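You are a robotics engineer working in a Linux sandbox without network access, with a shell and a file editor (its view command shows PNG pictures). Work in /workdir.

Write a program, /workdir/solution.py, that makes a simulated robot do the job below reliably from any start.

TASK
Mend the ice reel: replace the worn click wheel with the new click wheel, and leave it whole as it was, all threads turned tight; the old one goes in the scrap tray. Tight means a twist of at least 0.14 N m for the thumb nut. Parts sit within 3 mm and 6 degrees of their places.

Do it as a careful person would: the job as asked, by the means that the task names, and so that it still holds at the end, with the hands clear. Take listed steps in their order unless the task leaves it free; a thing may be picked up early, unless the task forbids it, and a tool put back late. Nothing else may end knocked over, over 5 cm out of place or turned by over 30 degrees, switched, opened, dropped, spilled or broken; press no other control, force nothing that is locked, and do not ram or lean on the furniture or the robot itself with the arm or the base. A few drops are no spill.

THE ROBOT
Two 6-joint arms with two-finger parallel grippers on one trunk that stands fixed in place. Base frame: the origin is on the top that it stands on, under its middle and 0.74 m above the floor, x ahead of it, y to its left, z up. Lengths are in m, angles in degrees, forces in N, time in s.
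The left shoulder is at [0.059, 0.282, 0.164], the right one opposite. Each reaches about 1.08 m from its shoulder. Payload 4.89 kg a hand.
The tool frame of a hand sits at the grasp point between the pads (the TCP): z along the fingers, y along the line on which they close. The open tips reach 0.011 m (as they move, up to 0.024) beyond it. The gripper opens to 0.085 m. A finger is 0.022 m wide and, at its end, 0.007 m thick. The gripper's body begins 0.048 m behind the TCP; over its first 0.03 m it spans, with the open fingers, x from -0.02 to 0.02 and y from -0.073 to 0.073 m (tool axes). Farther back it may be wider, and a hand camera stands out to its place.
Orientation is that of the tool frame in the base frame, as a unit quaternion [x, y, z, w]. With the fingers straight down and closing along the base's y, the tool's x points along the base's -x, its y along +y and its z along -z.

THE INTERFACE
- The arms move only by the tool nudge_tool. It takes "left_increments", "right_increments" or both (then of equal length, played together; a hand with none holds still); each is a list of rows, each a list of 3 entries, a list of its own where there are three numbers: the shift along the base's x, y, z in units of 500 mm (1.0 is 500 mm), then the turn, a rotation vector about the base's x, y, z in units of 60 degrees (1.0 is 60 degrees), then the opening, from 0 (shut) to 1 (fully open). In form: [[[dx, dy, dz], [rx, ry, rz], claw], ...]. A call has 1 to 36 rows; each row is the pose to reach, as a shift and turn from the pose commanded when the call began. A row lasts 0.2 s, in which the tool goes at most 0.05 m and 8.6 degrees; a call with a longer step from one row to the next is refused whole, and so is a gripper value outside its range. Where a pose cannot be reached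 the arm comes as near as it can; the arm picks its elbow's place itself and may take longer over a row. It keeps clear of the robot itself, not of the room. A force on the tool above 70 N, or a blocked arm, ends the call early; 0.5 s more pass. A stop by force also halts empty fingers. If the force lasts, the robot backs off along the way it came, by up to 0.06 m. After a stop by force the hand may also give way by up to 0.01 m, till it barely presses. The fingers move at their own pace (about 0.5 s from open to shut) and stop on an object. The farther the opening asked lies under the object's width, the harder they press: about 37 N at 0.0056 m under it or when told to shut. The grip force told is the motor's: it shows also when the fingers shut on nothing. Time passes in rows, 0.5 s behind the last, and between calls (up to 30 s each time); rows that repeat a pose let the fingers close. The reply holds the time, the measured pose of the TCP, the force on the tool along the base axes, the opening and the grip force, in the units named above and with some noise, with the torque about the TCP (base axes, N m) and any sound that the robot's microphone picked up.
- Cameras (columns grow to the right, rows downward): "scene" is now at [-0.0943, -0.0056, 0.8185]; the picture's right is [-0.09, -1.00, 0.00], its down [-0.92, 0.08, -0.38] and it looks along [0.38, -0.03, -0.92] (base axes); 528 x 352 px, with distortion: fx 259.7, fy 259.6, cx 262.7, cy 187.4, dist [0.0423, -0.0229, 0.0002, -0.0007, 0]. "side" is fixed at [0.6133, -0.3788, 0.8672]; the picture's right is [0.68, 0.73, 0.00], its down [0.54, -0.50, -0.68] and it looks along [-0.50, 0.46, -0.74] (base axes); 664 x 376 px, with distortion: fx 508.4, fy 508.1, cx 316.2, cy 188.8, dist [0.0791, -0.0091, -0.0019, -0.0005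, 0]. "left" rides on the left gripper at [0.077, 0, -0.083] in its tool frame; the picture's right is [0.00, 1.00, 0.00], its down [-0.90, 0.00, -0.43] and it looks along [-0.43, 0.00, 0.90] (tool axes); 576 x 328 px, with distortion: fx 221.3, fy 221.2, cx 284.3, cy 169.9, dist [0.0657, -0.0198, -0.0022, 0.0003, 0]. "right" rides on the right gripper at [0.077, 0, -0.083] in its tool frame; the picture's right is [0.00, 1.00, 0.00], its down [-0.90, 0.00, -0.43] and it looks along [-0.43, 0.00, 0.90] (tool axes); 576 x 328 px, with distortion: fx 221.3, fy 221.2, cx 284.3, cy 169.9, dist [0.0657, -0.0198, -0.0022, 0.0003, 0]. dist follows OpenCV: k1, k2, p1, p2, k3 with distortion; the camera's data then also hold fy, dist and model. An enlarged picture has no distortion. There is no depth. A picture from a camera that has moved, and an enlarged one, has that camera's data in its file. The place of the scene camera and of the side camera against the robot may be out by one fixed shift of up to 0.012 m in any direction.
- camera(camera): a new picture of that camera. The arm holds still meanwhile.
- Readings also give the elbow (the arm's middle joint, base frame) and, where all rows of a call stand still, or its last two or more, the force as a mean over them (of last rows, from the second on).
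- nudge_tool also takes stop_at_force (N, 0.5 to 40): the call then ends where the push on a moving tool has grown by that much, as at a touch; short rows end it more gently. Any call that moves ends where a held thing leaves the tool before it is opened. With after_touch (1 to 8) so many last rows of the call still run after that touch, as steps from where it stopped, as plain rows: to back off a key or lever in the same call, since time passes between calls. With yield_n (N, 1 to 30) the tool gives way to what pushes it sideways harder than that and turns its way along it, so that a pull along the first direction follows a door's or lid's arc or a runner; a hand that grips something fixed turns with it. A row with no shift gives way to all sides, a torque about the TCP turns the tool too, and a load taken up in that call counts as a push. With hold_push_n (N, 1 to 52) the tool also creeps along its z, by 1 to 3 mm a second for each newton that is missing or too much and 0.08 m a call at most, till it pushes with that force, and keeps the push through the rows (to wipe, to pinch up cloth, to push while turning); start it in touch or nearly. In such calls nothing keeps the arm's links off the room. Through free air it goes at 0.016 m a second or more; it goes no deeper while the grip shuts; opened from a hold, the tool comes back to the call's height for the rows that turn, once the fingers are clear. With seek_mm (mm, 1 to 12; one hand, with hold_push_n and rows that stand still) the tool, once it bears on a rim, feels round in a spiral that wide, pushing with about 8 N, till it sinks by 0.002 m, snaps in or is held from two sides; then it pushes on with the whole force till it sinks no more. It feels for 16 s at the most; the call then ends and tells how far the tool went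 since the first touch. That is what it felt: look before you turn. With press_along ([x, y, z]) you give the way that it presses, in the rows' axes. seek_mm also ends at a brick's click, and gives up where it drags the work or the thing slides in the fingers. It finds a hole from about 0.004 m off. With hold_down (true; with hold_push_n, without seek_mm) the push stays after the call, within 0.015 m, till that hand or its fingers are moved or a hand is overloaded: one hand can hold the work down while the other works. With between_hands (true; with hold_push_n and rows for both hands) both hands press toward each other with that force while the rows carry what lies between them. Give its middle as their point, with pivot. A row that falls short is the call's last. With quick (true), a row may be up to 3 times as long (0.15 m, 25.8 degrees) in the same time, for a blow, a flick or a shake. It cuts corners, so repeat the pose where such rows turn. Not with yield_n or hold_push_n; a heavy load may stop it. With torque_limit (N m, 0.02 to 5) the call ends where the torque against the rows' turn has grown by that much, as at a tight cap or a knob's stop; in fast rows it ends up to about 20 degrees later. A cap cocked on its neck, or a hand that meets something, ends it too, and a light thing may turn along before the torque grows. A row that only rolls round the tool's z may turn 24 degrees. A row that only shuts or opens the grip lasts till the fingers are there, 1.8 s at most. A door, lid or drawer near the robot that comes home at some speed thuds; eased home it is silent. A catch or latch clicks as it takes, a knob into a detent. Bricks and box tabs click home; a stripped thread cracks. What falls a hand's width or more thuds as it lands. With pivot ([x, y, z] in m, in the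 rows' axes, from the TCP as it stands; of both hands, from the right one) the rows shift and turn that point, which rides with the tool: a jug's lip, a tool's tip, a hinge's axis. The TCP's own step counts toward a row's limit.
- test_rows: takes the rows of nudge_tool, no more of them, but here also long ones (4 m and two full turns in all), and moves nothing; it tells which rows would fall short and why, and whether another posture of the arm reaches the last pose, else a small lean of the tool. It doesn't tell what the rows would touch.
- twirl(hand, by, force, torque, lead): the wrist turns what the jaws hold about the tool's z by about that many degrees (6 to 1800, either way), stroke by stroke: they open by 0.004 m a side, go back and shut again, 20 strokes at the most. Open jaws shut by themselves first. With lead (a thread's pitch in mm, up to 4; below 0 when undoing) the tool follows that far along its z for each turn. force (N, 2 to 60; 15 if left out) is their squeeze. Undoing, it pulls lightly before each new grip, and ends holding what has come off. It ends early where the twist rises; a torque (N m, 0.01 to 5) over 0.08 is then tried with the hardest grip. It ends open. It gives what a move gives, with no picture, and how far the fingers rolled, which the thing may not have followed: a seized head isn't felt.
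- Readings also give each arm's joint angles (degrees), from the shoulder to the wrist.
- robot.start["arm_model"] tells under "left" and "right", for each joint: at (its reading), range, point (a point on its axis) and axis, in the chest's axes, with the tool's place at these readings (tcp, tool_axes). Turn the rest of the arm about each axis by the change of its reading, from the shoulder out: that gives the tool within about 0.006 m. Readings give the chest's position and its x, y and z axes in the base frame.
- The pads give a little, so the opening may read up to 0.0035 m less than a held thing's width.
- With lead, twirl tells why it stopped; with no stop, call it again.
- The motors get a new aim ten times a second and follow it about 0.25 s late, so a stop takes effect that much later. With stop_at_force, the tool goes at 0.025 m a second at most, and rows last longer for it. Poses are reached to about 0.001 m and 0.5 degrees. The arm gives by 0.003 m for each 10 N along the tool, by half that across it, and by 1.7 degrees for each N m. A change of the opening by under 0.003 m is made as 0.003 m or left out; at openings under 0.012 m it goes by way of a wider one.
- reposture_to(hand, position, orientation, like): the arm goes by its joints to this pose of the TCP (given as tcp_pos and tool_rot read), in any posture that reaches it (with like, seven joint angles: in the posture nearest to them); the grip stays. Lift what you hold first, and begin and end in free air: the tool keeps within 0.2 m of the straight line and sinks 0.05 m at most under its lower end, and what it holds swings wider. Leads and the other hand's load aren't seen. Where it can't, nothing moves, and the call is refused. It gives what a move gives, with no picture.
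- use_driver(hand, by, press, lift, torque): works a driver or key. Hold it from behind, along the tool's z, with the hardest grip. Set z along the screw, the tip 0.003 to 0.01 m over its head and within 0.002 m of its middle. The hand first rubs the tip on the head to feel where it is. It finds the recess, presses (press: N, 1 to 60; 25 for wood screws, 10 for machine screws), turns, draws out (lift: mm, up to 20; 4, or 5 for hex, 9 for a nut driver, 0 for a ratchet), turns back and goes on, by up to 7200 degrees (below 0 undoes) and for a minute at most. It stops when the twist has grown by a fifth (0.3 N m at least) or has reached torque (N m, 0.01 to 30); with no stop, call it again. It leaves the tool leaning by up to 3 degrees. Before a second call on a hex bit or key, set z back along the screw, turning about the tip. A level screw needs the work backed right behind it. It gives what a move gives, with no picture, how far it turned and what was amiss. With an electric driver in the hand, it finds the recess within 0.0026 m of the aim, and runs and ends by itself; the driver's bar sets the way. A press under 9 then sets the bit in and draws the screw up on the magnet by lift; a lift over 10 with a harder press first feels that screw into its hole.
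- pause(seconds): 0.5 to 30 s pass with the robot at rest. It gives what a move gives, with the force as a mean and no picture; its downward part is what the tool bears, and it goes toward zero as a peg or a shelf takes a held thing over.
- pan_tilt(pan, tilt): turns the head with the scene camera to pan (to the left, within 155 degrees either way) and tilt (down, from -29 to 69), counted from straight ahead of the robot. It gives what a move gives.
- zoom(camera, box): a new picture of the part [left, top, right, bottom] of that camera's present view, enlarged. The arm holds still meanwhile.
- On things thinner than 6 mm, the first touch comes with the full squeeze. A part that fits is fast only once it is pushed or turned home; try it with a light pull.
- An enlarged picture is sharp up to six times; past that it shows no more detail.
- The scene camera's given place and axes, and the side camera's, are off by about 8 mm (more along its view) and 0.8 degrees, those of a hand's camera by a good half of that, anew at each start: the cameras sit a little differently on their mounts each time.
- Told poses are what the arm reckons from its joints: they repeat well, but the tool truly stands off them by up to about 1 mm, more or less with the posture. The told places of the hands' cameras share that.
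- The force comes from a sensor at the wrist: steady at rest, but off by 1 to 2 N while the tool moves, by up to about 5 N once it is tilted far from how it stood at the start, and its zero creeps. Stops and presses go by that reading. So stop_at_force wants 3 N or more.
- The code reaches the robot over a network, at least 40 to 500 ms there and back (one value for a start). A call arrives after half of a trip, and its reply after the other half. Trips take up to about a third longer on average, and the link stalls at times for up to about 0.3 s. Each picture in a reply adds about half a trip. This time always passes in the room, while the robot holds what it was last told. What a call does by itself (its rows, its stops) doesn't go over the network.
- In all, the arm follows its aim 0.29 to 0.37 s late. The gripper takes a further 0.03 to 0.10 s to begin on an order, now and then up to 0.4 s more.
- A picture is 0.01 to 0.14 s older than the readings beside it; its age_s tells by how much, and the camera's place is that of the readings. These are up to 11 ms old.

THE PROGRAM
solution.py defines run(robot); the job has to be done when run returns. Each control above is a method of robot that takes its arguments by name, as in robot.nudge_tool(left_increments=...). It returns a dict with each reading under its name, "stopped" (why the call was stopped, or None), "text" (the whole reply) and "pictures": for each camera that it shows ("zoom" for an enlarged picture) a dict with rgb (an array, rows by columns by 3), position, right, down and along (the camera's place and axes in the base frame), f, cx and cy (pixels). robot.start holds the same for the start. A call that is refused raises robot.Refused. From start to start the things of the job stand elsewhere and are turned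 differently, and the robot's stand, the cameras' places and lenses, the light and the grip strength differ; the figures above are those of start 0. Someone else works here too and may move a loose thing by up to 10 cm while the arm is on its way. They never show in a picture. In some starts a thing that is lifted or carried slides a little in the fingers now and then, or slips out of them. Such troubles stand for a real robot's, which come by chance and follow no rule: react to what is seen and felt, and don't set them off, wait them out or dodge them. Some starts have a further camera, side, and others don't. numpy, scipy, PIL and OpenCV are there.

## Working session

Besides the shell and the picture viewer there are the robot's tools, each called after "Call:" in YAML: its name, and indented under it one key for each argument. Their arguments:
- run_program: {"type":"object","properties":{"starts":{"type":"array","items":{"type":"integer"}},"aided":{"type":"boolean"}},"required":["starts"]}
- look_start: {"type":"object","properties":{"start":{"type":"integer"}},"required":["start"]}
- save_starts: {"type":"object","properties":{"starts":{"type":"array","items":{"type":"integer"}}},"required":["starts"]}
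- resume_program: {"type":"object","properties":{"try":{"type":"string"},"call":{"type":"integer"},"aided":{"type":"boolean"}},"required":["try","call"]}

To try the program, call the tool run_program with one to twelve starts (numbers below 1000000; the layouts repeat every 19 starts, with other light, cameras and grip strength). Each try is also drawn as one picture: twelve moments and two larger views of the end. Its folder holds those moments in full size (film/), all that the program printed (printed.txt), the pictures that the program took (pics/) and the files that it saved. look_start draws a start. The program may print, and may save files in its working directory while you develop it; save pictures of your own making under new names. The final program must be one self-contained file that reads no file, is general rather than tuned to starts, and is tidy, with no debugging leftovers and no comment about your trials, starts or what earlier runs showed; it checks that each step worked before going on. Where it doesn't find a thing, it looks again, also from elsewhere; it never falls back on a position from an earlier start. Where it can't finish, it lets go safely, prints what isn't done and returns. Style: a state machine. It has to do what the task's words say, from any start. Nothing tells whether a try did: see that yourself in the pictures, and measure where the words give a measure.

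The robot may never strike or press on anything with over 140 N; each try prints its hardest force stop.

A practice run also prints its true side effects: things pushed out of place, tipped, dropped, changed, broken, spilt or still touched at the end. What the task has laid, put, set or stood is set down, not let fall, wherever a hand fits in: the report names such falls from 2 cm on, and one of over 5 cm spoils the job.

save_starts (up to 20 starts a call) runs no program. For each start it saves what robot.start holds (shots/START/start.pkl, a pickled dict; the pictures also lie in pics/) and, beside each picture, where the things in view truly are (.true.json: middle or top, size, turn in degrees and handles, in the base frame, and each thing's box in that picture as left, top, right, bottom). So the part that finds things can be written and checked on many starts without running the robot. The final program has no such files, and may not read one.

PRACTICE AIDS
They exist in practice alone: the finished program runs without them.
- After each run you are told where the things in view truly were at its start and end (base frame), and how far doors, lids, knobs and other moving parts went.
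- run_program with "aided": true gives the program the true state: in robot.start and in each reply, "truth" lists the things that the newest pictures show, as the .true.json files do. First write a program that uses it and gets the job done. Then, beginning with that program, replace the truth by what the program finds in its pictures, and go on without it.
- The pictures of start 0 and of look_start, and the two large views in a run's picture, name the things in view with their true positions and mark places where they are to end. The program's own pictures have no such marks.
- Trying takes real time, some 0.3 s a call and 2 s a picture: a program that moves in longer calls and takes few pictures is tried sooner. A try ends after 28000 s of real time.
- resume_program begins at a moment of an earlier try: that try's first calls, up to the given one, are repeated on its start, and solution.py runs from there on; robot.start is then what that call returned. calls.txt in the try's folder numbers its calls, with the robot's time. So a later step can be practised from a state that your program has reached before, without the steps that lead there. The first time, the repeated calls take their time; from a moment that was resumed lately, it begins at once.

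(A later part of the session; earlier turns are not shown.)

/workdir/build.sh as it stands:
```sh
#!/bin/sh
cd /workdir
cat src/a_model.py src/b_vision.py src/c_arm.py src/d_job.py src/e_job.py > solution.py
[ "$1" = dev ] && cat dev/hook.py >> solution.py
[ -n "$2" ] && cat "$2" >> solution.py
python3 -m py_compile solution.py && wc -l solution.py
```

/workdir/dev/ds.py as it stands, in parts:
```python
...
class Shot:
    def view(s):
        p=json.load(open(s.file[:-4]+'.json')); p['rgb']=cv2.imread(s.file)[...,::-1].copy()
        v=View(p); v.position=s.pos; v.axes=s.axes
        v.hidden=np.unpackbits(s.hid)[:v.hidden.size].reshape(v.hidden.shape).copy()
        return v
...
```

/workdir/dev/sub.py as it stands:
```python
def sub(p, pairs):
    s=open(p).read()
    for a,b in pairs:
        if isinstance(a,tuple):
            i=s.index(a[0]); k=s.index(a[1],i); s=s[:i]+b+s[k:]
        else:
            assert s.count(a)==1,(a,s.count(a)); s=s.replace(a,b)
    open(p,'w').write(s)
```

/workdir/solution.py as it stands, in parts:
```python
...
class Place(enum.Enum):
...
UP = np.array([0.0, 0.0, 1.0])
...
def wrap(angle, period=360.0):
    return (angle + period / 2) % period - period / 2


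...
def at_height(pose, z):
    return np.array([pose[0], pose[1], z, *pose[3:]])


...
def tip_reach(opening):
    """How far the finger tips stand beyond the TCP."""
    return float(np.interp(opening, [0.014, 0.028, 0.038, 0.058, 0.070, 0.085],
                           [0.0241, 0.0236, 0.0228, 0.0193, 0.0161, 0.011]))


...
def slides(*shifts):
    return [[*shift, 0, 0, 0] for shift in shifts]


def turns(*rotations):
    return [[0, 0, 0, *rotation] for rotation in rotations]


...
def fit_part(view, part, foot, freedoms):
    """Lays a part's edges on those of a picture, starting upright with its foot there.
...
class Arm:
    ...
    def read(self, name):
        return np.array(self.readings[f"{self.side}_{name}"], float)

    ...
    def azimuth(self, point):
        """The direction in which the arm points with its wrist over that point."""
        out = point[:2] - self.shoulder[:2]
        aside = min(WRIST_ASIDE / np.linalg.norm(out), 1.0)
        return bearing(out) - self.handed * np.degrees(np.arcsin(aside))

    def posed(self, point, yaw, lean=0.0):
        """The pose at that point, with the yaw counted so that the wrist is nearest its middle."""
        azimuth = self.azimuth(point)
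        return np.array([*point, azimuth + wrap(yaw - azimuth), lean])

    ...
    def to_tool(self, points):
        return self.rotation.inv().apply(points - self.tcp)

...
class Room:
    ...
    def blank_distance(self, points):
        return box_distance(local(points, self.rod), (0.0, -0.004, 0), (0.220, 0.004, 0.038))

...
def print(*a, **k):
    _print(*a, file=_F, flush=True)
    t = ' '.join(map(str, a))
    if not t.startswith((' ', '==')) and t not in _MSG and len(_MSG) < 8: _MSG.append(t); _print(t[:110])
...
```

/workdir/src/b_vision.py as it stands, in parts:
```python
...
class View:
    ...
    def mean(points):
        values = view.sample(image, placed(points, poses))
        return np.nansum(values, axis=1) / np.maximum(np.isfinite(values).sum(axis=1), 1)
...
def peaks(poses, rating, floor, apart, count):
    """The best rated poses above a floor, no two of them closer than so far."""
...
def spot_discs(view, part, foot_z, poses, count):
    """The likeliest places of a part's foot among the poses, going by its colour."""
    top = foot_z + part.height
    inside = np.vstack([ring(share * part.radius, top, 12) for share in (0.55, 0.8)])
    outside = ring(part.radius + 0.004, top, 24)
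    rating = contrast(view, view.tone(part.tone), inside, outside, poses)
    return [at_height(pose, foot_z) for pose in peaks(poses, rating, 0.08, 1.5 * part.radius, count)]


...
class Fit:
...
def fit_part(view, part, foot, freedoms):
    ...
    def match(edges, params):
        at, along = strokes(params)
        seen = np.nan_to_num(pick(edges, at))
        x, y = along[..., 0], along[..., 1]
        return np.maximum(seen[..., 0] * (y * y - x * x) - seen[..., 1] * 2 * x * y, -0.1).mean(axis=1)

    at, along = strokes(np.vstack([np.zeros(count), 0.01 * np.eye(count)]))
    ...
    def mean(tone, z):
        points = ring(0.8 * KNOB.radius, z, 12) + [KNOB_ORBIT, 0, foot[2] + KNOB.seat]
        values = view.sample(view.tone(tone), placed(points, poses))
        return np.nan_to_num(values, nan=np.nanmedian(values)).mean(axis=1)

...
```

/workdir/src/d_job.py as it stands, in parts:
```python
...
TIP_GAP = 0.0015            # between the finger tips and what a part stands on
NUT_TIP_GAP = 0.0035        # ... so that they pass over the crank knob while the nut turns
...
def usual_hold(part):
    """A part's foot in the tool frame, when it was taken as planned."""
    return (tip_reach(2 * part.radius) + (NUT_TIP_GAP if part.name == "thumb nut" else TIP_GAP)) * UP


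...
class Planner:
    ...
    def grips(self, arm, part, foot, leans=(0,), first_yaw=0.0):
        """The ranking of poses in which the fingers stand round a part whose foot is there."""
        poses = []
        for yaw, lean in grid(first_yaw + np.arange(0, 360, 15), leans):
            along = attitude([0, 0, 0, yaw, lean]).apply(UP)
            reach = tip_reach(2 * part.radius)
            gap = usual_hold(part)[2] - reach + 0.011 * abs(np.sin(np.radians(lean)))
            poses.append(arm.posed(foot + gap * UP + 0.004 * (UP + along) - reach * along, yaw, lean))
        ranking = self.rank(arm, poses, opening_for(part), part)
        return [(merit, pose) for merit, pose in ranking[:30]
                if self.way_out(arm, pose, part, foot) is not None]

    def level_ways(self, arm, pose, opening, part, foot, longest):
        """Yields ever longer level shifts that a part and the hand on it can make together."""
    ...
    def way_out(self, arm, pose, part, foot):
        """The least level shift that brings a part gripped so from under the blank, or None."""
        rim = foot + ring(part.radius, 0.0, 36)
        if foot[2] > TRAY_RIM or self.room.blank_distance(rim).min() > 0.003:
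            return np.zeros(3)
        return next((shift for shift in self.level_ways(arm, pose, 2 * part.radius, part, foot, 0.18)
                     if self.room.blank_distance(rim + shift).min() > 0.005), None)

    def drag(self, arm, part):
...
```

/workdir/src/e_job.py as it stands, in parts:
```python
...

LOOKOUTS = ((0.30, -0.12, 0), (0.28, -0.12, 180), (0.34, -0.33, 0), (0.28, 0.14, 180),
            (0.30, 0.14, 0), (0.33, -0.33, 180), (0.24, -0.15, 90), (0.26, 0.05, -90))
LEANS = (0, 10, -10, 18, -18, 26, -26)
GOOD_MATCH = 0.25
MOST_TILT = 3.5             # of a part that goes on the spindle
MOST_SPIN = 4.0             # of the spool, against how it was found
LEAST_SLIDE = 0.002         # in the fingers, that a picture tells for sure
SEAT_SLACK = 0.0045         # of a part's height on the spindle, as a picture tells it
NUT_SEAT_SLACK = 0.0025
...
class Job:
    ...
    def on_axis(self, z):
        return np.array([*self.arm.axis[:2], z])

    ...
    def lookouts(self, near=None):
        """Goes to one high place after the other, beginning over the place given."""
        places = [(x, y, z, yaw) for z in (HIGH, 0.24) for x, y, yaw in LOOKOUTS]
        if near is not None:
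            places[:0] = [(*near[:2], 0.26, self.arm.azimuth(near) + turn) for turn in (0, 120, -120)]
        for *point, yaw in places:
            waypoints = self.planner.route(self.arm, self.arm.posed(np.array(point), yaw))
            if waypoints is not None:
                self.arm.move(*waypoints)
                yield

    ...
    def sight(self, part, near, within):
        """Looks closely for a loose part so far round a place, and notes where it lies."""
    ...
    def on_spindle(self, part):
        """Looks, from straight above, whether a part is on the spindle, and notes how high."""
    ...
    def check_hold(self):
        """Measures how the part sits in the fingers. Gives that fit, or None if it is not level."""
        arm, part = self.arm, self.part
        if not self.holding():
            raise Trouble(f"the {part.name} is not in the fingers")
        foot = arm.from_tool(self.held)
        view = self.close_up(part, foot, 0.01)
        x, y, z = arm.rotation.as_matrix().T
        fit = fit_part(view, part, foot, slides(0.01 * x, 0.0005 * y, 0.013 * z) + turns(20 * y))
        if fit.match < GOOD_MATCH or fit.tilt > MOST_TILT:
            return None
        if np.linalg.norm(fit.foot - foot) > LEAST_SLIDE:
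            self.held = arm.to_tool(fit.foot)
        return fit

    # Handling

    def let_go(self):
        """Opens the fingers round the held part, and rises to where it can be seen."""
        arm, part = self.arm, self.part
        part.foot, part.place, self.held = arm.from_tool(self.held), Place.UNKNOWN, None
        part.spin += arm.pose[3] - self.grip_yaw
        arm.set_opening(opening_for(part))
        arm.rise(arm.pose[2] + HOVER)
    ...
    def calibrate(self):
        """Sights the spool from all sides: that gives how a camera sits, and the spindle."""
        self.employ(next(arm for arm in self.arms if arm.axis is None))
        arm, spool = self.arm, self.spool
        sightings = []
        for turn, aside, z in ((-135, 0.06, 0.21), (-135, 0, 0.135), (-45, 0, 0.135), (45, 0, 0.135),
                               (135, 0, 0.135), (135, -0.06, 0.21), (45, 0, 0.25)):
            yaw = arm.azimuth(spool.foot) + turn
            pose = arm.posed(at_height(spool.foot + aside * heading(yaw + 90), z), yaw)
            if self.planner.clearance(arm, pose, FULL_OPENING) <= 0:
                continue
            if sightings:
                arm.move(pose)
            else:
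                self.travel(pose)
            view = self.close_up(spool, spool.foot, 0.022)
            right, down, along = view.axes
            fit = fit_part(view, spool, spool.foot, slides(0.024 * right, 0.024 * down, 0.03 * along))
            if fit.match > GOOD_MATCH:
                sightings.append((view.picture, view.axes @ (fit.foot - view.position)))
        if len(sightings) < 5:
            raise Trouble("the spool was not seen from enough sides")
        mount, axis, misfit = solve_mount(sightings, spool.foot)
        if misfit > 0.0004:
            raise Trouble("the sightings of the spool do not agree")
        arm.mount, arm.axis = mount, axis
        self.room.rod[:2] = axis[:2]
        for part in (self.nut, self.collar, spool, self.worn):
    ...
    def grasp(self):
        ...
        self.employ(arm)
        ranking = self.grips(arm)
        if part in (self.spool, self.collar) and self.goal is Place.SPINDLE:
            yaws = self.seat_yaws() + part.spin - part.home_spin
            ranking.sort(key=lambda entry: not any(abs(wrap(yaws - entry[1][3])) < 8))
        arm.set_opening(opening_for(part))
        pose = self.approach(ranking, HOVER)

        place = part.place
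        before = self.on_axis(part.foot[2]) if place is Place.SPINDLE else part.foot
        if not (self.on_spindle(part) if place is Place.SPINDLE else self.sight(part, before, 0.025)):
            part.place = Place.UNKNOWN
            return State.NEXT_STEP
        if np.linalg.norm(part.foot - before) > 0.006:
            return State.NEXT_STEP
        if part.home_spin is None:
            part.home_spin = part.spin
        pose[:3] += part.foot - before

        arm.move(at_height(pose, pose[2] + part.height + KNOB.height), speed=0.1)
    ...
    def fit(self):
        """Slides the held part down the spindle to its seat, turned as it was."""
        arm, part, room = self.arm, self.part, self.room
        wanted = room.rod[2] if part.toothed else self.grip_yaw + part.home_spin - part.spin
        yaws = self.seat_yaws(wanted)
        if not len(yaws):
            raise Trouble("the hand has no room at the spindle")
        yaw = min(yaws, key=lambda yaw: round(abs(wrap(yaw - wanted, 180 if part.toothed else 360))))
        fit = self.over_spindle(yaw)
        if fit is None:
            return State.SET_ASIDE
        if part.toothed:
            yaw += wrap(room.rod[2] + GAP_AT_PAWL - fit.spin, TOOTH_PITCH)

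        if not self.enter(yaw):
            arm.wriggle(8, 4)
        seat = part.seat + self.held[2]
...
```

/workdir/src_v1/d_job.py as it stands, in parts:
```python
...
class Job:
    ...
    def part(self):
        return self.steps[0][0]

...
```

```bash
cd /workdir && for r in 017_start1184 017_start1189; do awk '/^== .* unscrew/{f=1} f' runs/$r/dev.txt | cut -c1-330 | head -9; echo ...; awk '/^== .* start_thread/{f=1} f' runs/$r/dev.txt | cut -c1-330 | grep -v "has_tone" | head -48; done
```

```text
== 100.4 unscrew thumb nut [left] real 122
    fit_part #20 thumb nut mid [0.3296 0.0197 0.0928] tilt 0.0 spin 0.0 m 0.48 true ([0.33, 0.02, 0.093], -90.0, 0)
    has_tone #20 thumb nut True
      116.4 nudge_tool {'stop_at_force': 5.0} p [0.3294, 0.0208, 0.1124] F [0.3, -0.1, 0.6] Tz 0.02 w 0.0392 : 
      175.9 twirl {'hand': 'left', 'by': -600, 'lead': -1.0, 'force': 25} p [0.3293, 0.0204, 0.1145] F [0.0, -0.6, 0.2] Tz 0.0 w 0.0416 : fingers rolled: -600.0 | strokes: 6
      229.2 twirl {'hand': 'left', 'by': -600, 'lead': -1.0, 'force': 25} p [0.3295, 0.0204, 0.117] F [0.3, 0.1, -0.1] Tz 0.0 w 0.0416 : fingers rolled: -600.0 | strokes: 5
      282.5 twirl {'hand': 'left', 'by': -600, 'lead': -1.0, 'force': 25} p [0.3299, 0.0203, 0.1183] F [0.2, -0.4, 0.1] Tz 0.01 w 0.0407 : fingers rolled: -600.0 | strokes: 5
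      320.6 twirl {'hand': 'left', 'by': -600, 'lead': -1.0, 'force': 25} p [0.3289, 0.0195, 0.1237] F [0.2, -0.2, -0.7] Tz -0.01 w 0.0279 : fingers rolled: -510.0 | strokes: 4 | stopped: it has come off its thread and is still held
== 320.6 lift thumb nut [left] real 353
...
== 560.9 start_thread thumb nut [left] real 710
    fit_part #39 thumb nut mid [0.3298 0.0207 0.1195] tilt 0.4 spin -0.0 m 0.41 true ([0.33, 0.02, 0.12], -13.0, 0)
    hold mm [ 0.2 -0.  27.4] -> [ 0.2 -0.  27.4] w 0.0275
      575.2 nudge_tool {'stop_at_force': 6.0} p [0.3291, 0.0195, 0.1198] F [0.4, 0.0, 0.5] Tz 0.04 w 0.0268 : stopped in row 9 (left hand): touch
      580.0 nudge_tool {'hold_push_n': 5, 'torque_limit': 0.12} p [0.3294, 0.0203, 0.119] F [2.9, 6.6, 3.5] Tz 0.04 w 0.0268 : 
      581.2 nudge_tool {'hold_push_n': 5, 'torque_limit': 0.12} p [0.3295, 0.0203, 0.1189] F [3.6, 6.1, 2.6] Tz 0.03 w 0.0268 : 
      583.0 nudge_tool {'stop_at_force': 5.0} p [0.3294, 0.0203, 0.1189] F [2.3, 3.5, 0.7] Tz 0.02 w 0.0268 : stopped in row 5 (left hand): touch
== 586.5 tighten thumb nut [left] real 741
      588.3 nudge_tool {} p [0.3282, 0.0188, 0.179] F [0.7, -0.2, -0.2] Tz 0.0 w 0.0387 : 
      592.2 nudge_tool {} p [0.3298, 0.0194, 0.1602] F [0.6, -0.1, 0.2] Tz 0.02 w 0.0387 : 
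    fit_part #40 thumb nut mid [0.3296 0.0199 0.0995] tilt 0.0 spin 0.0 m 0.46 true ([0.33, 0.02, 0.1], 164.0, 0)
      595.3 nudge_tool {'stop_at_force': 5.0} p [0.3295, 0.0193, 0.1188] F [0.4, 0.1, 0.3] Tz 0.02 w 0.0387 : 
      596.5 nudge_tool {} p [0.3294, 0.0193, 0.1189] F [0.6, 0.4, 0.3] Tz 0.02 w 0.0387 : 
      648.1 twirl {'hand': 'left', 'by': 720, 'lead': 1.0, 'force': 25, 'torque': 0.18} p [0.3297, 0.0203, 0.1163] F [0.4, -0.1, -0.4] Tz 0.0 w 0.0416 : fingers rolled: 720.0 | strokes: 6
      649.2 nudge_tool {} p [0.3296, 0.0201, 0.1164] F [0.3, 0.0, -0.4] Tz 0.0 w 0.0416 : 
      700.5 twirl {'hand': 'left', 'by': 720, 'lead': 1.0, 'force': 25, 'torque': 0.18} p [0.3296, 0.0202, 0.1142] F [0.7, 0.0, 0.0] Tz 0.0 w 0.0411 : fingers rolled: 720.0 | strokes: 6
      701.7 nudge_tool {} p [0.3295, 0.0201, 0.1153] F [0.2, -0.1, -0.3] Tz -0.01 w 0.0411 : 
      748.5 twirl {'hand': 'left', 'by': 720, 'lead': 1.0, 'force': 25, 'torque': 0.18} p [0.3297, 0.02, 0.1144] F [0.4, -0.2, -0.3] Tz 0.01 w 0.0416 : fingers rolled: 533.0 | strokes: 6 | stopped: the twist at the wrist rose to the torque asked for
      750.9 nudge_tool {} p [0.3288, 0.0197, 0.1131] F [0.3, 0.2, -0.1] Tz 0.0 w 0.0416 : 
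      752.1 nudge_tool {} p [0.3295, 0.0205, 0.113] F [0.4, 0.0, -0.3] Tz 0.02 w 0.0416 : 
      753.3 nudge_tool {} p [0.3291, 0.0195, 0.1132] F [0.6, 0.1, -0.6] Tz 0.0 w 0.0416 : 
      754.5 nudge_tool {} p [0.3291, 0.0195, 0.1132] F [0.7, 0.0, -0.3] Tz 0.01 w 0.0416 : 
      755.6 nudge_tool {} p [0.3305, 0.0201, 0.113] F [0.4, -0.3, -0.3] Tz 0.0 w 0.0416 : 
      757.6 nudge_tool {} p [0.3305, 0.0201, 0.113] F [0.3, -0.1, -0.3] Tz 0.01 w 0.0416 : 
      759.6 nudge_tool {} p [0.3305, 0.02, 0.1132] F [0.4, -0.5, -0.1] Tz -0.01 w 0.0279 : 
      761.4 nudge_tool {} p [0.3305, 0.02, 0.1132] F [0.2, 0.2, -0.3] Tz 0.21 w 0.0279 : 
      763.2 nudge_tool {} p [0.3306, 0.0201, 0.1132] F [0.2, 0.2, -0.4] Tz 0.18 w 0.0279 : 
      765.0 nudge_tool {} p [0.3305, 0.02, 0.1132] F [-0.2, 0.5, -0.2] Tz 0.11 w 0.0279 : 
      766.8 nudge_tool {} p [0.3305, 0.0199, 0.1132] F [0.5, 0.6, -0.3] Tz 0.16 w 0.0275 : 
      768.6 nudge_tool {} p [0.3305, 0.02, 0.1131] F [0.5, 0.8, -0.3] Tz 0.11 w 0.0275 : 
      770.4 nudge_tool {} p [0.3305, 0.0199, 0.1131] F [0.6, 0.7, -0.4] Tz 0.11 w 0.0275 : 
      772.2 nudge_tool {} p [0.3304, 0.0198, 0.1131] F [0.3, -0.4, -0.2] Tz 0.1 w 0.0275 : 
      774.0 nudge_tool {} p [0.3305, 0.0198, 0.1131] F [0.8, -0.5, -0.3] Tz 0.07 w 0.0273 : 
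      775.8 nudge_tool {} p [0.3303, 0.0198, 0.1131] F [0.0, -0.5, -0.4] Tz -0.02 w 0.0273 : 
      777.6 nudge_tool {} p [0.3304, 0.0198, 0.1131] F [0.7, 0.0, 0.0] Tz 0.04 w 0.0268 : 
      779.4 nudge_tool {} p [0.3304, 0.0198, 0.1131] F [0.6, -0.1, -0.4] Tz 0.11 w 0.0268 : 
      781.1 nudge_tool {} p [0.3304, 0.0197, 0.1131] F [0.6, -0.5, -0.4] Tz 0.21 w 0.0268 : 
      782.9 nudge_tool {} p [0.3304, 0.0197, 0.113] F [0.5, -0.3, -0.6] Tz 0.22 w 0.0268 : 
      784.9 nudge_tool {} p [0.3304, 0.0196, 0.113] F [0.7, 0.0, -0.4] Tz 0.01 w 0.0387 : 
      786.5 nudge_tool {} p [0.33, 0.0199, 0.1606] F [0.3, 0.3, -0.5] Tz 0.0 w 0.0387 : 
    fit_part #41 thumb nut mid [0.3296 0.02   0.0926] tilt 0.0 spin 0.0 m 0.46 true ([0.33, 0.02, 0.093], -16.0, 0)
== 786.5 inspect  [left] real 946
    find_tray #42 [ 0.387  -0.1335  8.    ] true ([0.388, -0.134, 0.004], -173.0, None)
    fit_part #43 worn click wheel mid [ 0.3938 -0.1323  0.009 ] tilt 0.0 spin -4.5 m 0.53 true ([0.394, -0.133, 0.009], -81.0, 0)
    fit_part #43 worn click wheel mid [ 0.3938 -0.1324  0.009 ] tilt 0.0 spin -4.4 m 0.53 true ([0.394, -0.133, 0.009], -81.0, 0)
The reel is mended, and its thumb nut is tight with 0.21 N m.
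== end real 961 pictures 43
== 90.5 unscrew thumb nut [left] real 109
    fit_part #20 thumb nut mid [ 0.3296 -0.0299  0.0926] tilt 0.0 spin 0.0 m 0.44 true ([0.33, -0.03, 0.093], -90.0, 0)
    has_tone #20 thumb nut True
      105.5 nudge_tool {'stop_at_force': 5.0} p [0.3299, -0.0295, 0.1122] F [0.4, 0.1, 0.2] Tz -0.01 w 0.0382 : 
      168.4 twirl {'hand': 'left', 'by': -600, 'lead': -1.0, 'force': 25} p [0.33, -0.0302, 0.114] F [-0.5, 0.1, 0.0] Tz -0.02 w 0.0417 : fingers rolled: -600.0 | strokes: 6
      224.5 twirl {'hand': 'left', 'by': -600, 'lead': -1.0, 'force': 25} p [0.3298, -0.03, 0.1162] F [0.0, 0.3, 0.0] Tz -0.02 w 0.0417 : fingers rolled: -600.0 | strokes: 5
      279.6 twirl {'hand': 'left', 'by': -600, 'lead': -1.0, 'force': 25} p [0.3296, -0.0296, 0.1178] F [0.3, 0.3, 0.4] Tz -0.01 w 0.0417 : fingers rolled: -600.0 | strokes: 5
      319.4 twirl {'hand': 'left', 'by': -600, 'lead': -1.0, 'force': 25} p [0.3303, -0.0301, 0.1235] F [0.7, 0.0, -0.2] Tz -0.03 w 0.0269 : fingers rolled: -510.0 | strokes: 4 | stopped: it has come off its thread and is still held
== 319.4 lift thumb nut [left] real 345
...
== 554.0 start_thread thumb nut [left] real 682
    fit_part #39 thumb nut mid [ 0.3289 -0.0299  0.121 ] tilt 0.5 spin -0.0 m 0.37 true ([0.329, -0.029, 0.12], 9.0, 0)
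    hold mm [-0.  0. 27.] -> [-0.  0. 27.] w 0.0269
      564.2 nudge_tool {'stop_at_force': 6.0} p [0.3297, -0.03, 0.1193] F [0.2, -0.3, 0.8] Tz -0.02 w 0.0269 : stopped in row 9 (left hand): touch
      571.0 nudge_tool {'hold_push_n': 5, 'torque_limit': 0.12} p [0.3301, -0.03, 0.1188] F [-0.8, 1.0, 3.6] Tz 0.04 w 0.0269 : 
      572.1 nudge_tool {'hold_push_n': 5, 'torque_limit': 0.12} p [0.3301, -0.03, 0.1188] F [-0.2, 0.9, 3.7] Tz 0.02 w 0.0269 : 
      573.9 nudge_tool {'stop_at_force': 5.0} p [0.3301, -0.03, 0.1188] F [0.0, 1.3, 0.4] Tz -0.01 w 0.0269 : stopped in row 6 (left hand): touch
== 577.4 tighten thumb nut [left] real 714
      579.1 nudge_tool {} p [0.3302, -0.0301, 0.1787] F [0.0, 0.7, 0.4] Tz -0.02 w 0.0386 : 
      582.7 nudge_tool {} p [0.3302, -0.0299, 0.1598] F [0.1, 1.1, 1.1] Tz 0.0 w 0.0386 : 
    fit_part #40 thumb nut mid [ 0.3299 -0.0299  0.0996] tilt 0.0 spin 0.0 m 0.44 true ([0.33, -0.03, 0.1], -167.0, 0)
      585.5 nudge_tool {'stop_at_force': 5.0} p [0.3301, -0.0297, 0.1182] F [-0.2, 0.6, 0.8] Tz -0.02 w 0.0386 : 
      586.6 nudge_tool {} p [0.3302, -0.0298, 0.1182] F [-0.2, 1.1, 1.6] Tz -0.02 w 0.0386 : 
      639.7 twirl {'hand': 'left', 'by': 720, 'lead': 1.0, 'force': 25, 'torque': 0.18} p [0.3298, -0.0299, 0.1151] F [0.4, 0.6, 0.7] Tz 0.0 w 0.0417 : fingers rolled: 720.0 | strokes: 6
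      640.8 nudge_tool {} p [0.3298, -0.03, 0.1174] F [0.4, 1.2, 0.2] Tz -0.01 w 0.0417 : 
      693.5 twirl {'hand': 'left', 'by': 720, 'lead': 1.0, 'force': 25, 'torque': 0.18} p [0.33, -0.0298, 0.1138] F [0.2, 1.2, 0.3] Tz -0.03 w 0.0417 : fingers rolled: 720.0 | strokes: 6
      694.6 nudge_tool {} p [0.33, -0.0299, 0.1147] F [0.2, 1.2, 0.2] Tz -0.02 w 0.0417 : 
      744.0 twirl {'hand': 'left', 'by': 720, 'lead': 1.0, 'force': 25, 'torque': 0.18} p [0.3299, -0.0298, 0.1128] F [0.7, 0.8, 0.7] Tz -0.01 w 0.0417 : fingers rolled: 534.0 | strokes: 6 | stopped: the twist at the wrist rose to the torque asked for
      746.1 nudge_tool {} p [0.3299, -0.0299, 0.1133] F [0.4, 0.7, 0.5] Tz -0.01 w 0.0417 : 
      748.0 nudge_tool {} p [0.3299, -0.0299, 0.1133] F [0.7, 0.6, 0.5] Tz -0.01 w 0.0417 : 
      750.0 nudge_tool {} p [0.3302, -0.0297, 0.1133] F [0.8, 0.2, 1.1] Tz -0.02 w 0.0277 : 
      751.7 nudge_tool {} p [0.3304, -0.0298, 0.1133] F [1.4, -0.2, 1.1] Tz 0.12 w 0.0277 : 
      753.4 nudge_tool {} p [0.3304, -0.0299, 0.1133] F [0.5, -0.2, 0.8] Tz 0.11 w 0.0277 : 
      755.1 nudge_tool {} p [0.3304, -0.0299, 0.1133] F [0.8, 0.0, 0.5] Tz 0.04 w 0.0277 : 
      756.9 nudge_tool {} p [0.3305, -0.0298, 0.1132] F [0.8, 1.4, 1.5] Tz 0.13 w 0.0277 : 
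      758.6 nudge_tool {} p [0.3305, -0.0298, 0.1132] F [0.7, 1.3, 0.6] Tz 0.05 w 0.0277 : 
      760.3 nudge_tool {} p [0.3305, -0.0298, 0.1132] F [0.5, 0.7, 0.4] Tz 0.03 w 0.0273 : 
      762.0 nudge_tool {} p [0.3305, -0.0298, 0.1132] F [0.0, 0.4, 0.5] Tz -0.01 w 0.0273 : 
      763.8 nudge_tool {} p [0.3305, -0.0298, 0.1132] F [0.8, 0.7, 0.9] Tz -0.02 w 0.0269 : 
      765.5 nudge_tool {} p [0.3305, -0.0298, 0.1132] F [0.1, 0.9, 0.6] Tz 0.08 w 0.0269 : 
      767.2 nudge_tool {} p [0.3305, -0.0298, 0.1132] F [0.2, 0.5, 0.4] Tz 0.15 w 0.0269 : 
      769.0 nudge_tool {} p [0.3305, -0.0298, 0.1132] F [0.3, 0.6, 0.7] Tz 0.1 w 0.0269 : 
      770.7 nudge_tool {} p [0.3305, -0.0299, 0.1132] F [0.6, 0.5, 0.0] Tz 0.14 w 0.0269 : 
      772.4 nudge_tool {} p [0.3305, -0.0299, 0.1131] F [0.6, 0.9, 0.1] Tz 0.23 w 0.0269 : 
      774.3 nudge_tool {} p [0.3305, -0.0299, 0.1131] F [0.5, 1.0, 0.5] Tz 0.02 w 0.0386 : 
      775.8 nudge_tool {} p [0.33, -0.0298, 0.1604] F [0.5, 0.6, 0.7] Tz -0.03 w 0.0386 : 
    fit_part #41 thumb nut mid [ 0.3297 -0.0301  0.093 ] tilt 0.0 spin 0.0 m 0.47 true ([0.33, -0.03, 0.093], 17.0, 0)
== 775.8 inspect  [left] real 904
    find_tray #42 [ 0.319 -0.369 89.5  ] true ([0.32, -0.37, 0.004], -90.0, None)
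    fit_part #43 worn click wheel mid [ 0.3176 -0.3728  0.009 ] tilt 0.0 spin 4.2 m 0.51 true ([0.318, -0.373, 0.009], -113.0, 0)
    fit_part #43 worn click wheel mid [ 0.3176 -0.3728  0.009 ] tilt 0.0 spin 4.2 m 0.51 true ([0.318, -0.373, 0.009], -113.0, 0)
      786.0 nudge_tool {} p [0.3185, -0.3684, 0.3138] F [0.6, 0.8, 0.4] Tz 0.0 w 0.085 : left hand out of reach, approached as far as the arm can: row 2 (row 2: joint 3 at its end (1 is at the shoulder); short by 0.027 m and 0.0 degrees)
The reel is mended, and its thumb nut is tight with 0.24 N m.
== end real 920 pictures 43
```

```bash
cd /workdir && python3 - <<'E'
import sys; sys.path.insert(0,'dev')
from sub import sub
sub('src/e_job.py',[("""LEAST_SLIDE = 0.002         # in the fingers, that a picture tells for sure
""","""BETTER_MATCH = 0.04         # by which a picture tells that a part has slid in the fingers
"""),
(("""        fit = fit_part(view, part, foot, slides(0.01 * x""","""    # Handling"""),
"""        kept = fit_part(view, part, foot, slides(0.001 * x, 0.0005 * y, 0.001 * z) + turns(2 * y))
        slid = fit_part(view, part, foot, slides(0.01 * x, 0.0005 * y, 0.013 * z) + turns(20 * y))
        fit = slid if slid.match > kept.match + BETTER_MATCH else kept
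        if fit.match < GOOD_MATCH or fit.tilt > MOST_TILT:
            return None
        if fit is slid:
            self.held = arm.to_tool(fit.foot)
        return fit

""")])
E
./build.sh; awk 'length>100{print FILENAME": "FNR": "length}' src/*.py; python3 -m pyflakes solution.py 2>&1 | head; ./build.sh dev
```

```text
1645 solution.py
src/b_vision.py: 136: 101
src/b_vision.py: 215: 103
src/d_job.py: 22: 101
src/d_job.py: 76: 102
src/d_job.py: 97: 101
src/e_job.py: 145: 102
src/e_job.py: 346: 101
src/e_job.py: 358: 102
src/e_job.py: 411: 102
src/e_job.py: 507: 101
python3.13: No module named pyflakes
1733 solution.py
```

```bash
cd /workdir && python3 - <<'E'
import sys; sys.path.insert(0,'dev')
from sub import sub
sub('src/b_vision.py',[
("""    return [at_height(pose, foot_z) for pose in peaks(poses, rating, 0.08, 1.5 * part.radius, count)]
""","""    best = peaks(poses, rating, 0.08, 1.5 * part.radius, count)
    return [at_height(pose, foot_z) for pose in best]
"""),
("""        return np.maximum(seen[..., 0] * (y * y - x * x) - seen[..., 1] * 2 * x * y, -0.1).mean(axis=1)
""","""        agreement = seen[..., 0] * (y * y - x * x) - seen[..., 1] * 2 * x * y
        return np.maximum(agreement, -0.1).mean(axis=1)
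""")])
sub('src/d_job.py',[
("""    return (tip_reach(2 * part.radius) + (NUT_TIP_GAP if part.name == "thumb nut" else TIP_GAP)) * UP
""","""    gap = NUT_TIP_GAP if part.name == "thumb nut" else TIP_GAP
    return (tip_reach(2 * part.radius) + gap) * UP
"""),
("""            poses.append(arm.posed(foot + gap * UP + 0.004 * (UP + along) - reach * along, yaw, lean))
""","""            tips = foot + gap * UP + 0.004 * (UP + along)
            poses.append(arm.posed(tips - reach * along, yaw, lean))
"""),
("""        return next((shift for shift in self.level_ways(arm, pose, 2 * part.radius, part, foot, 0.18)
                     if self.room.blank_distance(rim + shift).min() > 0.005), None)
""","""        shifts = self.level_ways(arm, pose, 2 * part.radius, part, foot, 0.18)
        return next((s for s in shifts if self.room.blank_distance(rim + s).min() > 0.005), None)
""")])
sub('src/e_job.py',[
("""            places[:0] = [(*near[:2], 0.26, self.arm.azimuth(near) + turn) for turn in (0, 120, -120)]
""","""            yaws = self.arm.azimuth(near) + np.array([0, 120, -120])
            places[:0] = [(*near[:2], 0.26, yaw) for yaw in yaws]
"""),
("""        for turn, aside, z in ((-135, 0.06, 0.21), (-135, 0, 0.135), (-45, 0, 0.135), (45, 0, 0.135),
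                               (135, 0, 0.135), (135, -0.06, 0.21), (45, 0, 0.25)):
""","""        for turn, aside, z in ROUND_THE_SPOOL:
"""),
("""LEANS = (0, 10,""","""ROUND_THE_SPOOL = ((-135, 0.06, 0.21), (-135, 0, 0.135), (-45, 0, 0.135), (45, 0, 0.135),
                   (135, 0, 0.135), (135, -0.06, 0.21), (45, 0, 0.25))     # turn, aside, height
LEANS = (0, 10,"""),
("""LOOKOUTS = ((0.30, -0.12, 0), (0.28, -0.12, 180), (0.34, -0.33, 0), (0.28, 0.14, 180),
            (0.30, 0.14, 0), (0.33, -0.33, 180), (0.24, -0.15, 90), (0.26, 0.05, -90))
""","""LOOKOUTS = ((0.30, -0.12, 0), (0.28, -0.12, 180), (0.34, -0.33, 0), (0.28, 0.14, 180),
            (0.30, 0.14, 0), (0.33, -0.33, 180), (0.24, -0.15, 90), (0.26, 0.05, -90))  # x, y, yaw
"""),
("""            right, down, along = view.axes
            fit = fit_part(view, spool, spool.foot, slides(0.024 * right, 0.024 * down, 0.03 * along))
""","""            right, down, along = view.axes
            freedoms = slides(0.024 * right, 0.024 * down, 0.03 * along)
            fit = fit_part(view, spool, spool.foot, freedoms)
"""),
("""        place = part.place
        before = self.on_axis(part.foot[2]) if place is Place.SPINDLE else part.foot
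        if not (self.on_spindle(part) if place is Place.SPINDLE else self.sight(part, before, 0.025)):
""","""        mounted = part.place is Place.SPINDLE
        before = self.on_axis(part.foot[2]) if mounted else part.foot
        if not (self.on_spindle(part) if mounted else self.sight(part, before, 0.025)):
"""),
("""        yaw = min(yaws, key=lambda yaw: round(abs(wrap(yaw - wanted, 180 if part.toothed else 360))))
""","""        period = 180 if part.toothed else 360
        yaw = min(yaws, key=lambda yaw: round(abs(wrap(yaw - wanted, period))))
""")])
E
./build.sh; awk 'length>100{print FILENAME": "FNR": "length}' src/*.py
cat > dev/unused.py <<'E'
import ast,re
s=open('/workdir/solution.py').read(); t=ast.parse(s)
names=set()
for n in ast.walk(t):
    if isinstance(n,(ast.FunctionDef,ast.ClassDef)): names.add(n.name)
    if isinstance(n,ast.Name) and isinstance(n.ctx,ast.Store): names.add(n.id)
    if isinstance(n,ast.Attribute) and isinstance(n.ctx,ast.Store): names.add(n.attr)
    if isinstance(n,ast.alias): names.add(n.asname or n.name)
    if isinstance(n,ast.arg): names.add(n.arg)
print([n for n in sorted(names) if len(re.findall(r'\b'+n+r'\b',s))<2])
for f in ast.walk(t):
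    if isinstance(f,ast.FunctionDef):
        st={n.id for n in ast.walk(f) if isinstance(n,ast.Name) and isinstance(n.ctx,ast.Store)}|{a.arg for a in f.args.args}
        ld={n.id for n in ast.walk(f) if isinstance(n,ast.Name) and isinstance(n.ctx,ast.Load)}
        if st-ld-{'_','self'}: print(f.name,st-ld-{'_','self'})
E
python3 dev/unused.py; ./build.sh dev
```

```text
1653 solution.py
['calibrate', 'give_up', 'grasp', 'inspect', 'locate', 'next_step', 'recover', 'set_aside', 'start_thread', 'survey', 'tighten', 'unscrew']
1741 solution.py
```

Call:
run_program:
  starts: [2000,2001,2002,2003,2004,2005,2006,2007,2008,2009,2010,2011]
  aided: true

```text
start 2000: the program ran to its end; ended at 810 s after 234 calls; force stops 0; side effects: none; picture: runs/018_start2000/film.png
truly, at the start (base frame, m): new click wheel middle [0.346, -0.246, 0.005], turned 142.0 degrees; reel spool middle [0.28, -0.13, 0.069], turned -90.0 degrees; drag collar middle [0.28, -0.13, 0.079], turned -90.0 degrees; thumb nut middle [0.28, -0.13, 0.093], turned -90.0 degrees; scrap tray top [0.27, -0.47, 0.004], turned -90.0 degrees; reel leaflet middle [0.507, -0.087, 0.133], turned -90.0 degrees; scrap tray middle [0.27, -0.47, 0.012], turned -90.0 degrees
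truly, at the end (base frame, m): new click wheel middle [0.28, -0.13, 0.047], turned 91.0 degrees; reel spool middle [0.28, -0.13, 0.069], turned -89.0 degrees; drag collar middle [0.28, -0.13, 0.079], turned -90.0 degrees; thumb nut middle [0.28, -0.13, 0.093], turned -2.0 degrees; worn click wheel middle [0.27, -0.473, 0.009], turned -120.0 degrees; scrap tray top [0.27, -0.47, 0.004], turned -90.0 degrees; reel leaflet middle [0.507, -0.087, 0.133], turned -90.0 degrees
The reel is mended, and its thumb nut is tight with 0.22 N m.

start 2001: the program ran to its end; ended at 770 s after 240 calls; force stops 0; side effects: none; picture: runs/018_start2001/film.png
truly, at the start (base frame, m): new click wheel middle [0.401, -0.008, 0.005], turned -94.0 degrees; reel spool middle [0.33, 0.02, 0.069], turned -90.0 degrees; drag collar middle [0.33, 0.02, 0.079], turned -90.0 degrees; thumb nut middle [0.33, 0.02, 0.093], turned -90.0 degrees; worn click wheel middle [0.33, 0.02, 0.047], turned -90.0 degrees; scrap tray top [0.388, -0.134, 0.004], turned -173.0 degrees; reel leaflet middle [0.608, 0.013, 0.133], turned -87.0 degrees; scrap tray middle [0.388, -0.134, 0.012], turned -173.0 degrees
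truly, at the end (base frame, m): new click wheel middle [0.33, 0.02, 0.047], turned 171.0 degrees; reel spool middle [0.33, 0.02, 0.069], turned -90.0 degrees; drag collar middle [0.33, 0.02, 0.079], turned -91.0 degrees; thumb nut middle [0.33, 0.02, 0.093], turned -9.0 degrees; worn click wheel middle [0.402, -0.133, 0.009], turned -80.0 degrees; scrap tray top [0.388, -0.134, 0.004], turned -173.0 degrees; reel leaflet middle [0.608, 0.013, 0.133], turned -87.0 degrees
truly, parts that move: lake window right casement turns from 0 (shut) to 60 (open) degrees: 0 at the start, 0 to 0 on the way, 0 at the end
The reel is mended, and its thumb nut is tight with 0.23 N m.

start 2002: the program ran to its end; ended at 860 s after 226 calls; force stops 0; side effects: none; picture: runs/018_start2002/film.png
truly, at the start (base frame, m): new click wheel middle [0.399, -0.232, 0.005], turned 96.0 degrees; reel spool middle [0.28, 0.02, 0.069], turned -90.0 degrees; drag collar middle [0.28, 0.02, 0.079], turned -90.0 degrees; thumb nut middle [0.28, 0.02, 0.093], turned -90.0 degrees; worn click wheel middle [0.28, 0.02, 0.047], turned -90.0 degrees; scrap tray top [0.27, -0.32, 0.004], turned -90.0 degrees; reel leaflet middle [0.492, 0.059, 0.133], turned -94.0 degrees; tackle window right casement middle [0.869, -0.469, 0.648], turned to 0.0 degrees (shut 0.0, open 60.0)
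truly, at the end (base frame, m): new click wheel middle [0.28, 0.02, 0.047], turned 50.0 degrees; reel spool middle [0.28, 0.02, 0.069], turned -90.0 degrees; drag collar middle [0.28, 0.02, 0.079], turned -90.0 degrees; thumb nut middle [0.28, 0.02, 0.093], turned 8.0 degrees; worn click wheel middle [0.269, -0.318, 0.009], turned -45.0 degrees; scrap tray top [0.27, -0.32, 0.004], turned -90.0 degrees; reel leaflet middle [0.492, 0.059, 0.133], turned -94.0 degrees
truly, parts that move: tackle window right casement turns from 0 (shut) to 60 (open) degrees: 0 at the start, 0 to 0 on the way, 0 at the end
The reel is mended, and its thumb nut is tight with 0.21 N m.

start 2003: the program ran to its end; ended at 801 s after 261 calls; force stops 0; side effects: none; picture: runs/018_start2003/film.png
truly, at the start (base frame, m): new click wheel middle [0.372, -0.174, 0.005], turned -23.0 degrees; reel spool middle [0.28, 0.02, 0.069], turned -90.0 degrees; drag collar middle [0.28, 0.02, 0.079], turned -90.0 degrees; thumb nut middle [0.28, 0.02, 0.093], turned -90.0 degrees; scrap tray top [0.27, -0.32, 0.004], turned -90.0 degrees; reel leaflet middle [0.541, 0.049, 0.133], turned -98.0 degrees; tackle window right casement middle [0.869, -0.469, 0.648], turned to 0.0 degrees (shut 0.0, open 60.0)
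truly, at the end (base frame, m): new click wheel middle [0.28, 0.02, 0.047], turned 11.0 degrees; reel spool middle [0.28, 0.02, 0.069], turned -89.0 degrees; drag collar middle [0.28, 0.02, 0.079], turned -90.0 degrees; thumb nut middle [0.28, 0.02, 0.093], turned 16.0 degrees; worn click wheel middle [0.27, -0.325, 0.009], turned -112.0 degrees; scrap tray top [0.27, -0.32, 0.004], turned -90.0 degrees; reel leaflet middle [0.541, 0.049, 0.133], turned -98.0 degrees
truly, parts that move: tackle window right casement turns from 0 (shut) to 60 (open) degrees: 0 at the start, 0 to 0 on the way, 0 at the end; lake window left casement turns from 0 (shut) to 60 (open) degrees: 0 at the start, 0 to 0 on the way, 0 at the end
The reel is mended, and its thumb nut is tight with 0.21 N m.

start 2004: the program ran to its end; ended at 862 s after 256 calls; force stops 0; side effects: none; picture: runs/018_start2004/film.png
truly, at the start (base frame, m): new click wheel middle [0.171, -0.341, 0.005], turned 155.0 degrees; reel spool middle [0.23, -0.08, 0.069], turned -90.0 degrees; drag collar middle [0.23, -0.08, 0.079], turned -90.0 degrees; thumb nut middle [0.23, -0.08, 0.093], turned -90.0 degrees; scrap tray top [0.322, -0.327, 0.004], turned -74.0 degrees; reel leaflet middle [0.488, 0.025, 0.133], turned -103.0 degrees
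truly, at the end (base frame, m): new click wheel middle [0.23, -0.08, 0.047], turned -90.0 degrees; reel spool middle [0.23, -0.08, 0.069], turned -90.0 degrees; drag collar middle [0.23, -0.08, 0.079], turned -90.0 degrees; thumb nut middle [0.23, -0.08, 0.093], turned 0.0 degrees; worn click wheel middle [0.319, -0.309, 0.009], turned -82.0 degrees; scrap tray top [0.322, -0.327, 0.004], turned -74.0 degrees; reel leaflet middle [0.488, 0.025, 0.133], turned -103.0 degrees; lake window right casement middle [0.819, 0.281, 0.648], turned to 0.0 degrees (shut 0.0, open 60.0)
truly, parts that move: lake window right casement turns from 0 (shut) to 60 (open) degrees: 0 at the start, 0 to 0 on the way, 0 at the end; lake window left casement turns from 0 (shut) to 60 (open) degrees: 0 at the start, 0 to 0 on the way, 0 at the end; tackle window right casement turns from 0 (shut) to 60 (open) degrees: 0 at the start, 0 to 0 on the way, 0 at the end
The reel is mended, and its thumb nut is tight with 0.26 N m.

start 2005: the program ran to its end; ended at 853 s after 226 calls; force stops 0; side effects: none; picture: runs/018_start2005/film.png
truly, at the start (base frame, m): new click wheel middle [0.468, -0.088, 0.005], turned -36.0 degrees; reel spool middle [0.33, -0.08, 0.069], turned -90.0 degrees; drag collar middle [0.33, -0.08, 0.079], turned -90.0 degrees; thumb nut middle [0.33, -0.08, 0.093], turned -90.0 degrees; scrap tray top [0.397, -0.256, 0.004], turned -35.0 degrees; reel leaflet middle [0.626, -0.153, 0.133], turned -88.0 degrees; scrap tray middle [0.397, -0.256, 0.012], turned -35.0 degrees
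truly, at the end (base frame, m): new click wheel middle [0.33, -0.081, 0.047], turned -89.0 degrees; reel spool middle [0.33, -0.081, 0.069], turned -90.0 degrees; drag collar middle [0.33, -0.08, 0.079], turned -90.0 degrees; thumb nut middle [0.33, -0.08, 0.093], turned 8.0 degrees; worn click wheel middle [0.398, -0.256, 0.009], turned -170.0 degrees; scrap tray top [0.397, -0.256, 0.004], turned -35.0 degrees
truly, parts that move: tackle window right casement turns from 0 (shut) to 60 (open) degrees: 0 at the start, 0 to 0 on the way, 0 at the end
The reel is mended, and its thumb nut is tight with 0.26 N m.

start 2006: the program ran to its end; ended at 822 s after 241 calls; force stops 0; side effects: none; picture: runs/018_start2006/film.png
truly, at the start (base frame, m): new click wheel middle [0.276, 0.046, 0.005], turned 38.0 degrees; reel spool middle [0.33, -0.03, 0.069], turned -90.0 degrees; drag collar middle [0.33, -0.03, 0.079], turned -90.0 degrees; thumb nut middle [0.33, -0.03, 0.093], turned -90.0 degrees; scrap tray top [0.32, -0.37, 0.004], turned -90.0 degrees; reel leaflet middle [0.582, 0.006, 0.133], turned -100.0 degrees; scrap tray middle [0.32, -0.37, 0.012], turned -90.0 degrees
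truly, at the end (base frame, m): new click wheel middle [0.33, -0.03, 0.047], turned -49.0 degrees; reel spool middle [0.33, -0.03, 0.069], turned -87.0 degrees; drag collar middle [0.33, -0.03, 0.079], turned -87.0 degrees; thumb nut middle [0.33, -0.03, 0.093], turned 17.0 degrees; worn click wheel middle [0.32, -0.375, 0.009], turned -112.0 degrees; scrap tray top [0.32, -0.37, 0.004], turned -90.0 degrees; reel leaflet middle [0.582, 0.006, 0.133], turned -100.0 degrees
The reel is mended, and its thumb nut is tight with 0.24 N m.

start 2007: the program ran to its end; ended at 805 s after 241 calls; force stops 0; side effects: none; picture: runs/018_start2007/film.png
truly, at the start (base frame, m): new click wheel middle [0.425, -0.028, 0.005], turned 109.0 degrees; reel spool middle [0.33, -0.03, 0.069], turned -90.0 degrees; drag collar middle [0.33, -0.03, 0.079], turned -90.0 degrees; thumb nut middle [0.33, -0.03, 0.093], turned -90.0 degrees; scrap tray top [0.422, -0.222, 0.004], turned -32.0 degrees; reel leaflet middle [0.664, -0.044, 0.133], turned -89.0 degrees; scrap tray middle [0.422, -0.222, 0.012], turned -32.0 degrees
truly, at the end (base frame, m): new click wheel middle [0.33, -0.03, 0.047], turned 70.0 degrees; reel spool middle [0.33, -0.03, 0.069], turned -89.0 degrees; drag collar middle [0.33, -0.03, 0.079], turned -90.0 degrees; thumb nut middle [0.33, -0.03, 0.093], turned 7.0 degrees; worn click wheel middle [0.423, -0.223, 0.009], turned -168.0 degrees; scrap tray top [0.422, -0.222, 0.004], turned -32.0 degrees; reel leaflet middle [0.664, -0.044, 0.133], turned -89.0 degrees
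The reel is mended, and its thumb nut is tight with 0.21 N m.

start 2008: the program ran to its end; ended at 784 s after 219 calls; force stops 0; side effects: none; picture: runs/018_start2008/film.png
truly, at the start (base frame, m): new click wheel middle [0.494, -0.204, 0.005], turned 78.0 degrees; reel spool middle [0.33, 0.02, 0.069], turned -90.0 degrees; drag collar middle [0.33, 0.02, 0.079], turned -90.0 degrees; thumb nut middle [0.33, 0.02, 0.093], turned -90.0 degrees; scrap tray top [0.32, -0.32, 0.004], turned -90.0 degrees; reel leaflet middle [0.555, 0.12, 0.133], turned -73.0 degrees; tackle window right casement middle [0.919, -0.469, 0.648], turned to 0.0 degrees (shut 0.0, open 60.0)
truly, at the end (base frame, m): reel spool middle [0.33, 0.02, 0.069], turned -90.0 degrees; drag collar middle [0.33, 0.02, 0.079], turned -90.0 degrees; thumb nut middle [0.33, 0.02, 0.093], turned -10.0 degrees; worn click wheel middle [0.319, -0.326, 0.009], turned -113.0 degrees; scrap tray top [0.32, -0.32, 0.004], turned -90.0 degrees; reel leaflet middle [0.555, 0.12, 0.133], turned -73.0 degrees
truly, parts that move: tackle window right casement turns from 0 (shut) to 60 (open) degrees: 0 at the start, 0 to 0 on the way, 0 at the end
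The reel is mended, and its thumb nut is tight with 0.22 N m.

start 2009: the program ran to its end; ended at 811 s after 239 calls; force stops 0; side effects: none; picture: runs/018_start2009/film.png
truly, at the start (base frame, m): new click wheel middle [0.347, 0.002, 0.005], turned 149.0 degrees; reel spool middle [0.28, 0.02, 0.069], turned -90.0 degrees; drag collar middle [0.28, 0.02, 0.079], turned -90.0 degrees; thumb nut middle [0.28, 0.02, 0.093], turned -90.0 degrees; scrap tray top [0.27, -0.32, 0.004], turned -90.0 degrees; reel leaflet middle [0.534, 0.002, 0.133], turned -96.0 degrees; tackle window right casement middle [0.869, -0.469, 0.648], turned to 0.0 degrees (shut 0.0, open 60.0)
truly, at the end (base frame, m): new click wheel middle [0.28, 0.02, 0.047], turned 50.0 degrees; reel spool middle [0.28, 0.02, 0.069], turned -89.0 degrees; drag collar middle [0.28, 0.02, 0.079], turned -90.0 degrees; thumb nut middle [0.28, 0.02, 0.093], turned -12.0 degrees; worn click wheel middle [0.273, -0.325, 0.009], turned -113.0 degrees; scrap tray top [0.27, -0.32, 0.004], turned -90.0 degrees; reel leaflet middle [0.534, 0.002, 0.133], turned -96.0 degrees
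truly, parts that move: tackle window right casement turns from 0 (shut) to 60 (open) degrees: 0 at the start, 0 to 0 on the way, 0 at the end
The reel is mended, and its thumb nut is tight with 0.23 N m.

start 2010: the program ran to its end; ended at 948 s after 265 calls; force stops 0; side effects: none; picture: runs/018_start2010/film.png
truly, at the start (base frame, m): new click wheel middle [0.311, -0.178, 0.005], turned 151.0 degrees; reel spool middle [0.33, 0.02, 0.069], turned -90.0 degrees; drag collar middle [0.33, 0.02, 0.079], turned -90.0 degrees; thumb nut middle [0.33, 0.02, 0.093], turned -90.0 degrees; scrap tray top [0.32, -0.32, 0.004], turned -90.0 degrees; reel leaflet middle [0.555, -0.027, 0.133], turned -70.0 degrees; scrap tray middle [0.32, -0.32, 0.012], turned -90.0 degrees
truly, at the end (base frame, m): new click wheel middle [0.33, 0.02, 0.047], turned 50.0 degrees; reel spool middle [0.33, 0.02, 0.069], turned -89.0 degrees; drag collar middle [0.33, 0.02, 0.079], turned -91.0 degrees; thumb nut middle [0.33, 0.02, 0.093], turned -17.0 degrees; worn click wheel middle [0.324, -0.332, 0.009], turned -111.0 degrees; scrap tray top [0.32, -0.32, 0.004], turned -90.0 degrees; reel leaflet middle [0.599, -0.036, 0.133], turned -79.0 degrees
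grasp: the fingers did not shut on the drag collar
The reel is mended, and its thumb nut is tight with 0.23 N m.

start 2011: the program ran to its end; ended at 854 s after 223 calls; force stops 0; side effects: none; picture: runs/018_start2011/film.png
truly, at the start (base frame, m): new click wheel middle [0.324, 0.04, 0.005], turned -19.0 degrees; reel spool middle [0.23, 0.02, 0.069], turned -90.0 degrees; drag collar middle [0.23, 0.02, 0.079], turned -90.0 degrees; thumb nut middle [0.23, 0.02, 0.093], turned -90.0 degrees; worn click wheel middle [0.23, 0.02, 0.047], turned -90.0 degrees; scrap tray top [0.22, -0.32, 0.004], turned -90.0 degrees; reel leaflet middle [0.474, 0.135, 0.133], turned -92.0 degrees; tackle window right casement middle [0.819, -0.469, 0.648], turned to 0.0 degrees (shut 0.0, open 60.0)
truly, at the end (base frame, m): new click wheel middle [0.23, 0.02, 0.047], turned -68.0 degrees; reel spool middle [0.23, 0.02, 0.069], turned -90.0 degrees; drag collar middle [0.23, 0.02, 0.079], turned -90.0 degrees; thumb nut middle [0.23, 0.02, 0.093], turned 13.0 degrees; worn click wheel middle [0.221, -0.326, 0.009], turned -114.0 degrees; scrap tray top [0.22, -0.32, 0.004], turned -90.0 degrees; reel leaflet middle [0.474, 0.135, 0.133], turned -92.0 degrees
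truly, parts that move: tackle window right casement turns from 0 (shut) to 60 (open) degrees: 0 at the start, 0 to 0 on the way, 0 at the end
The reel is mended, and its thumb nut is tight with 0.21 N m.
```

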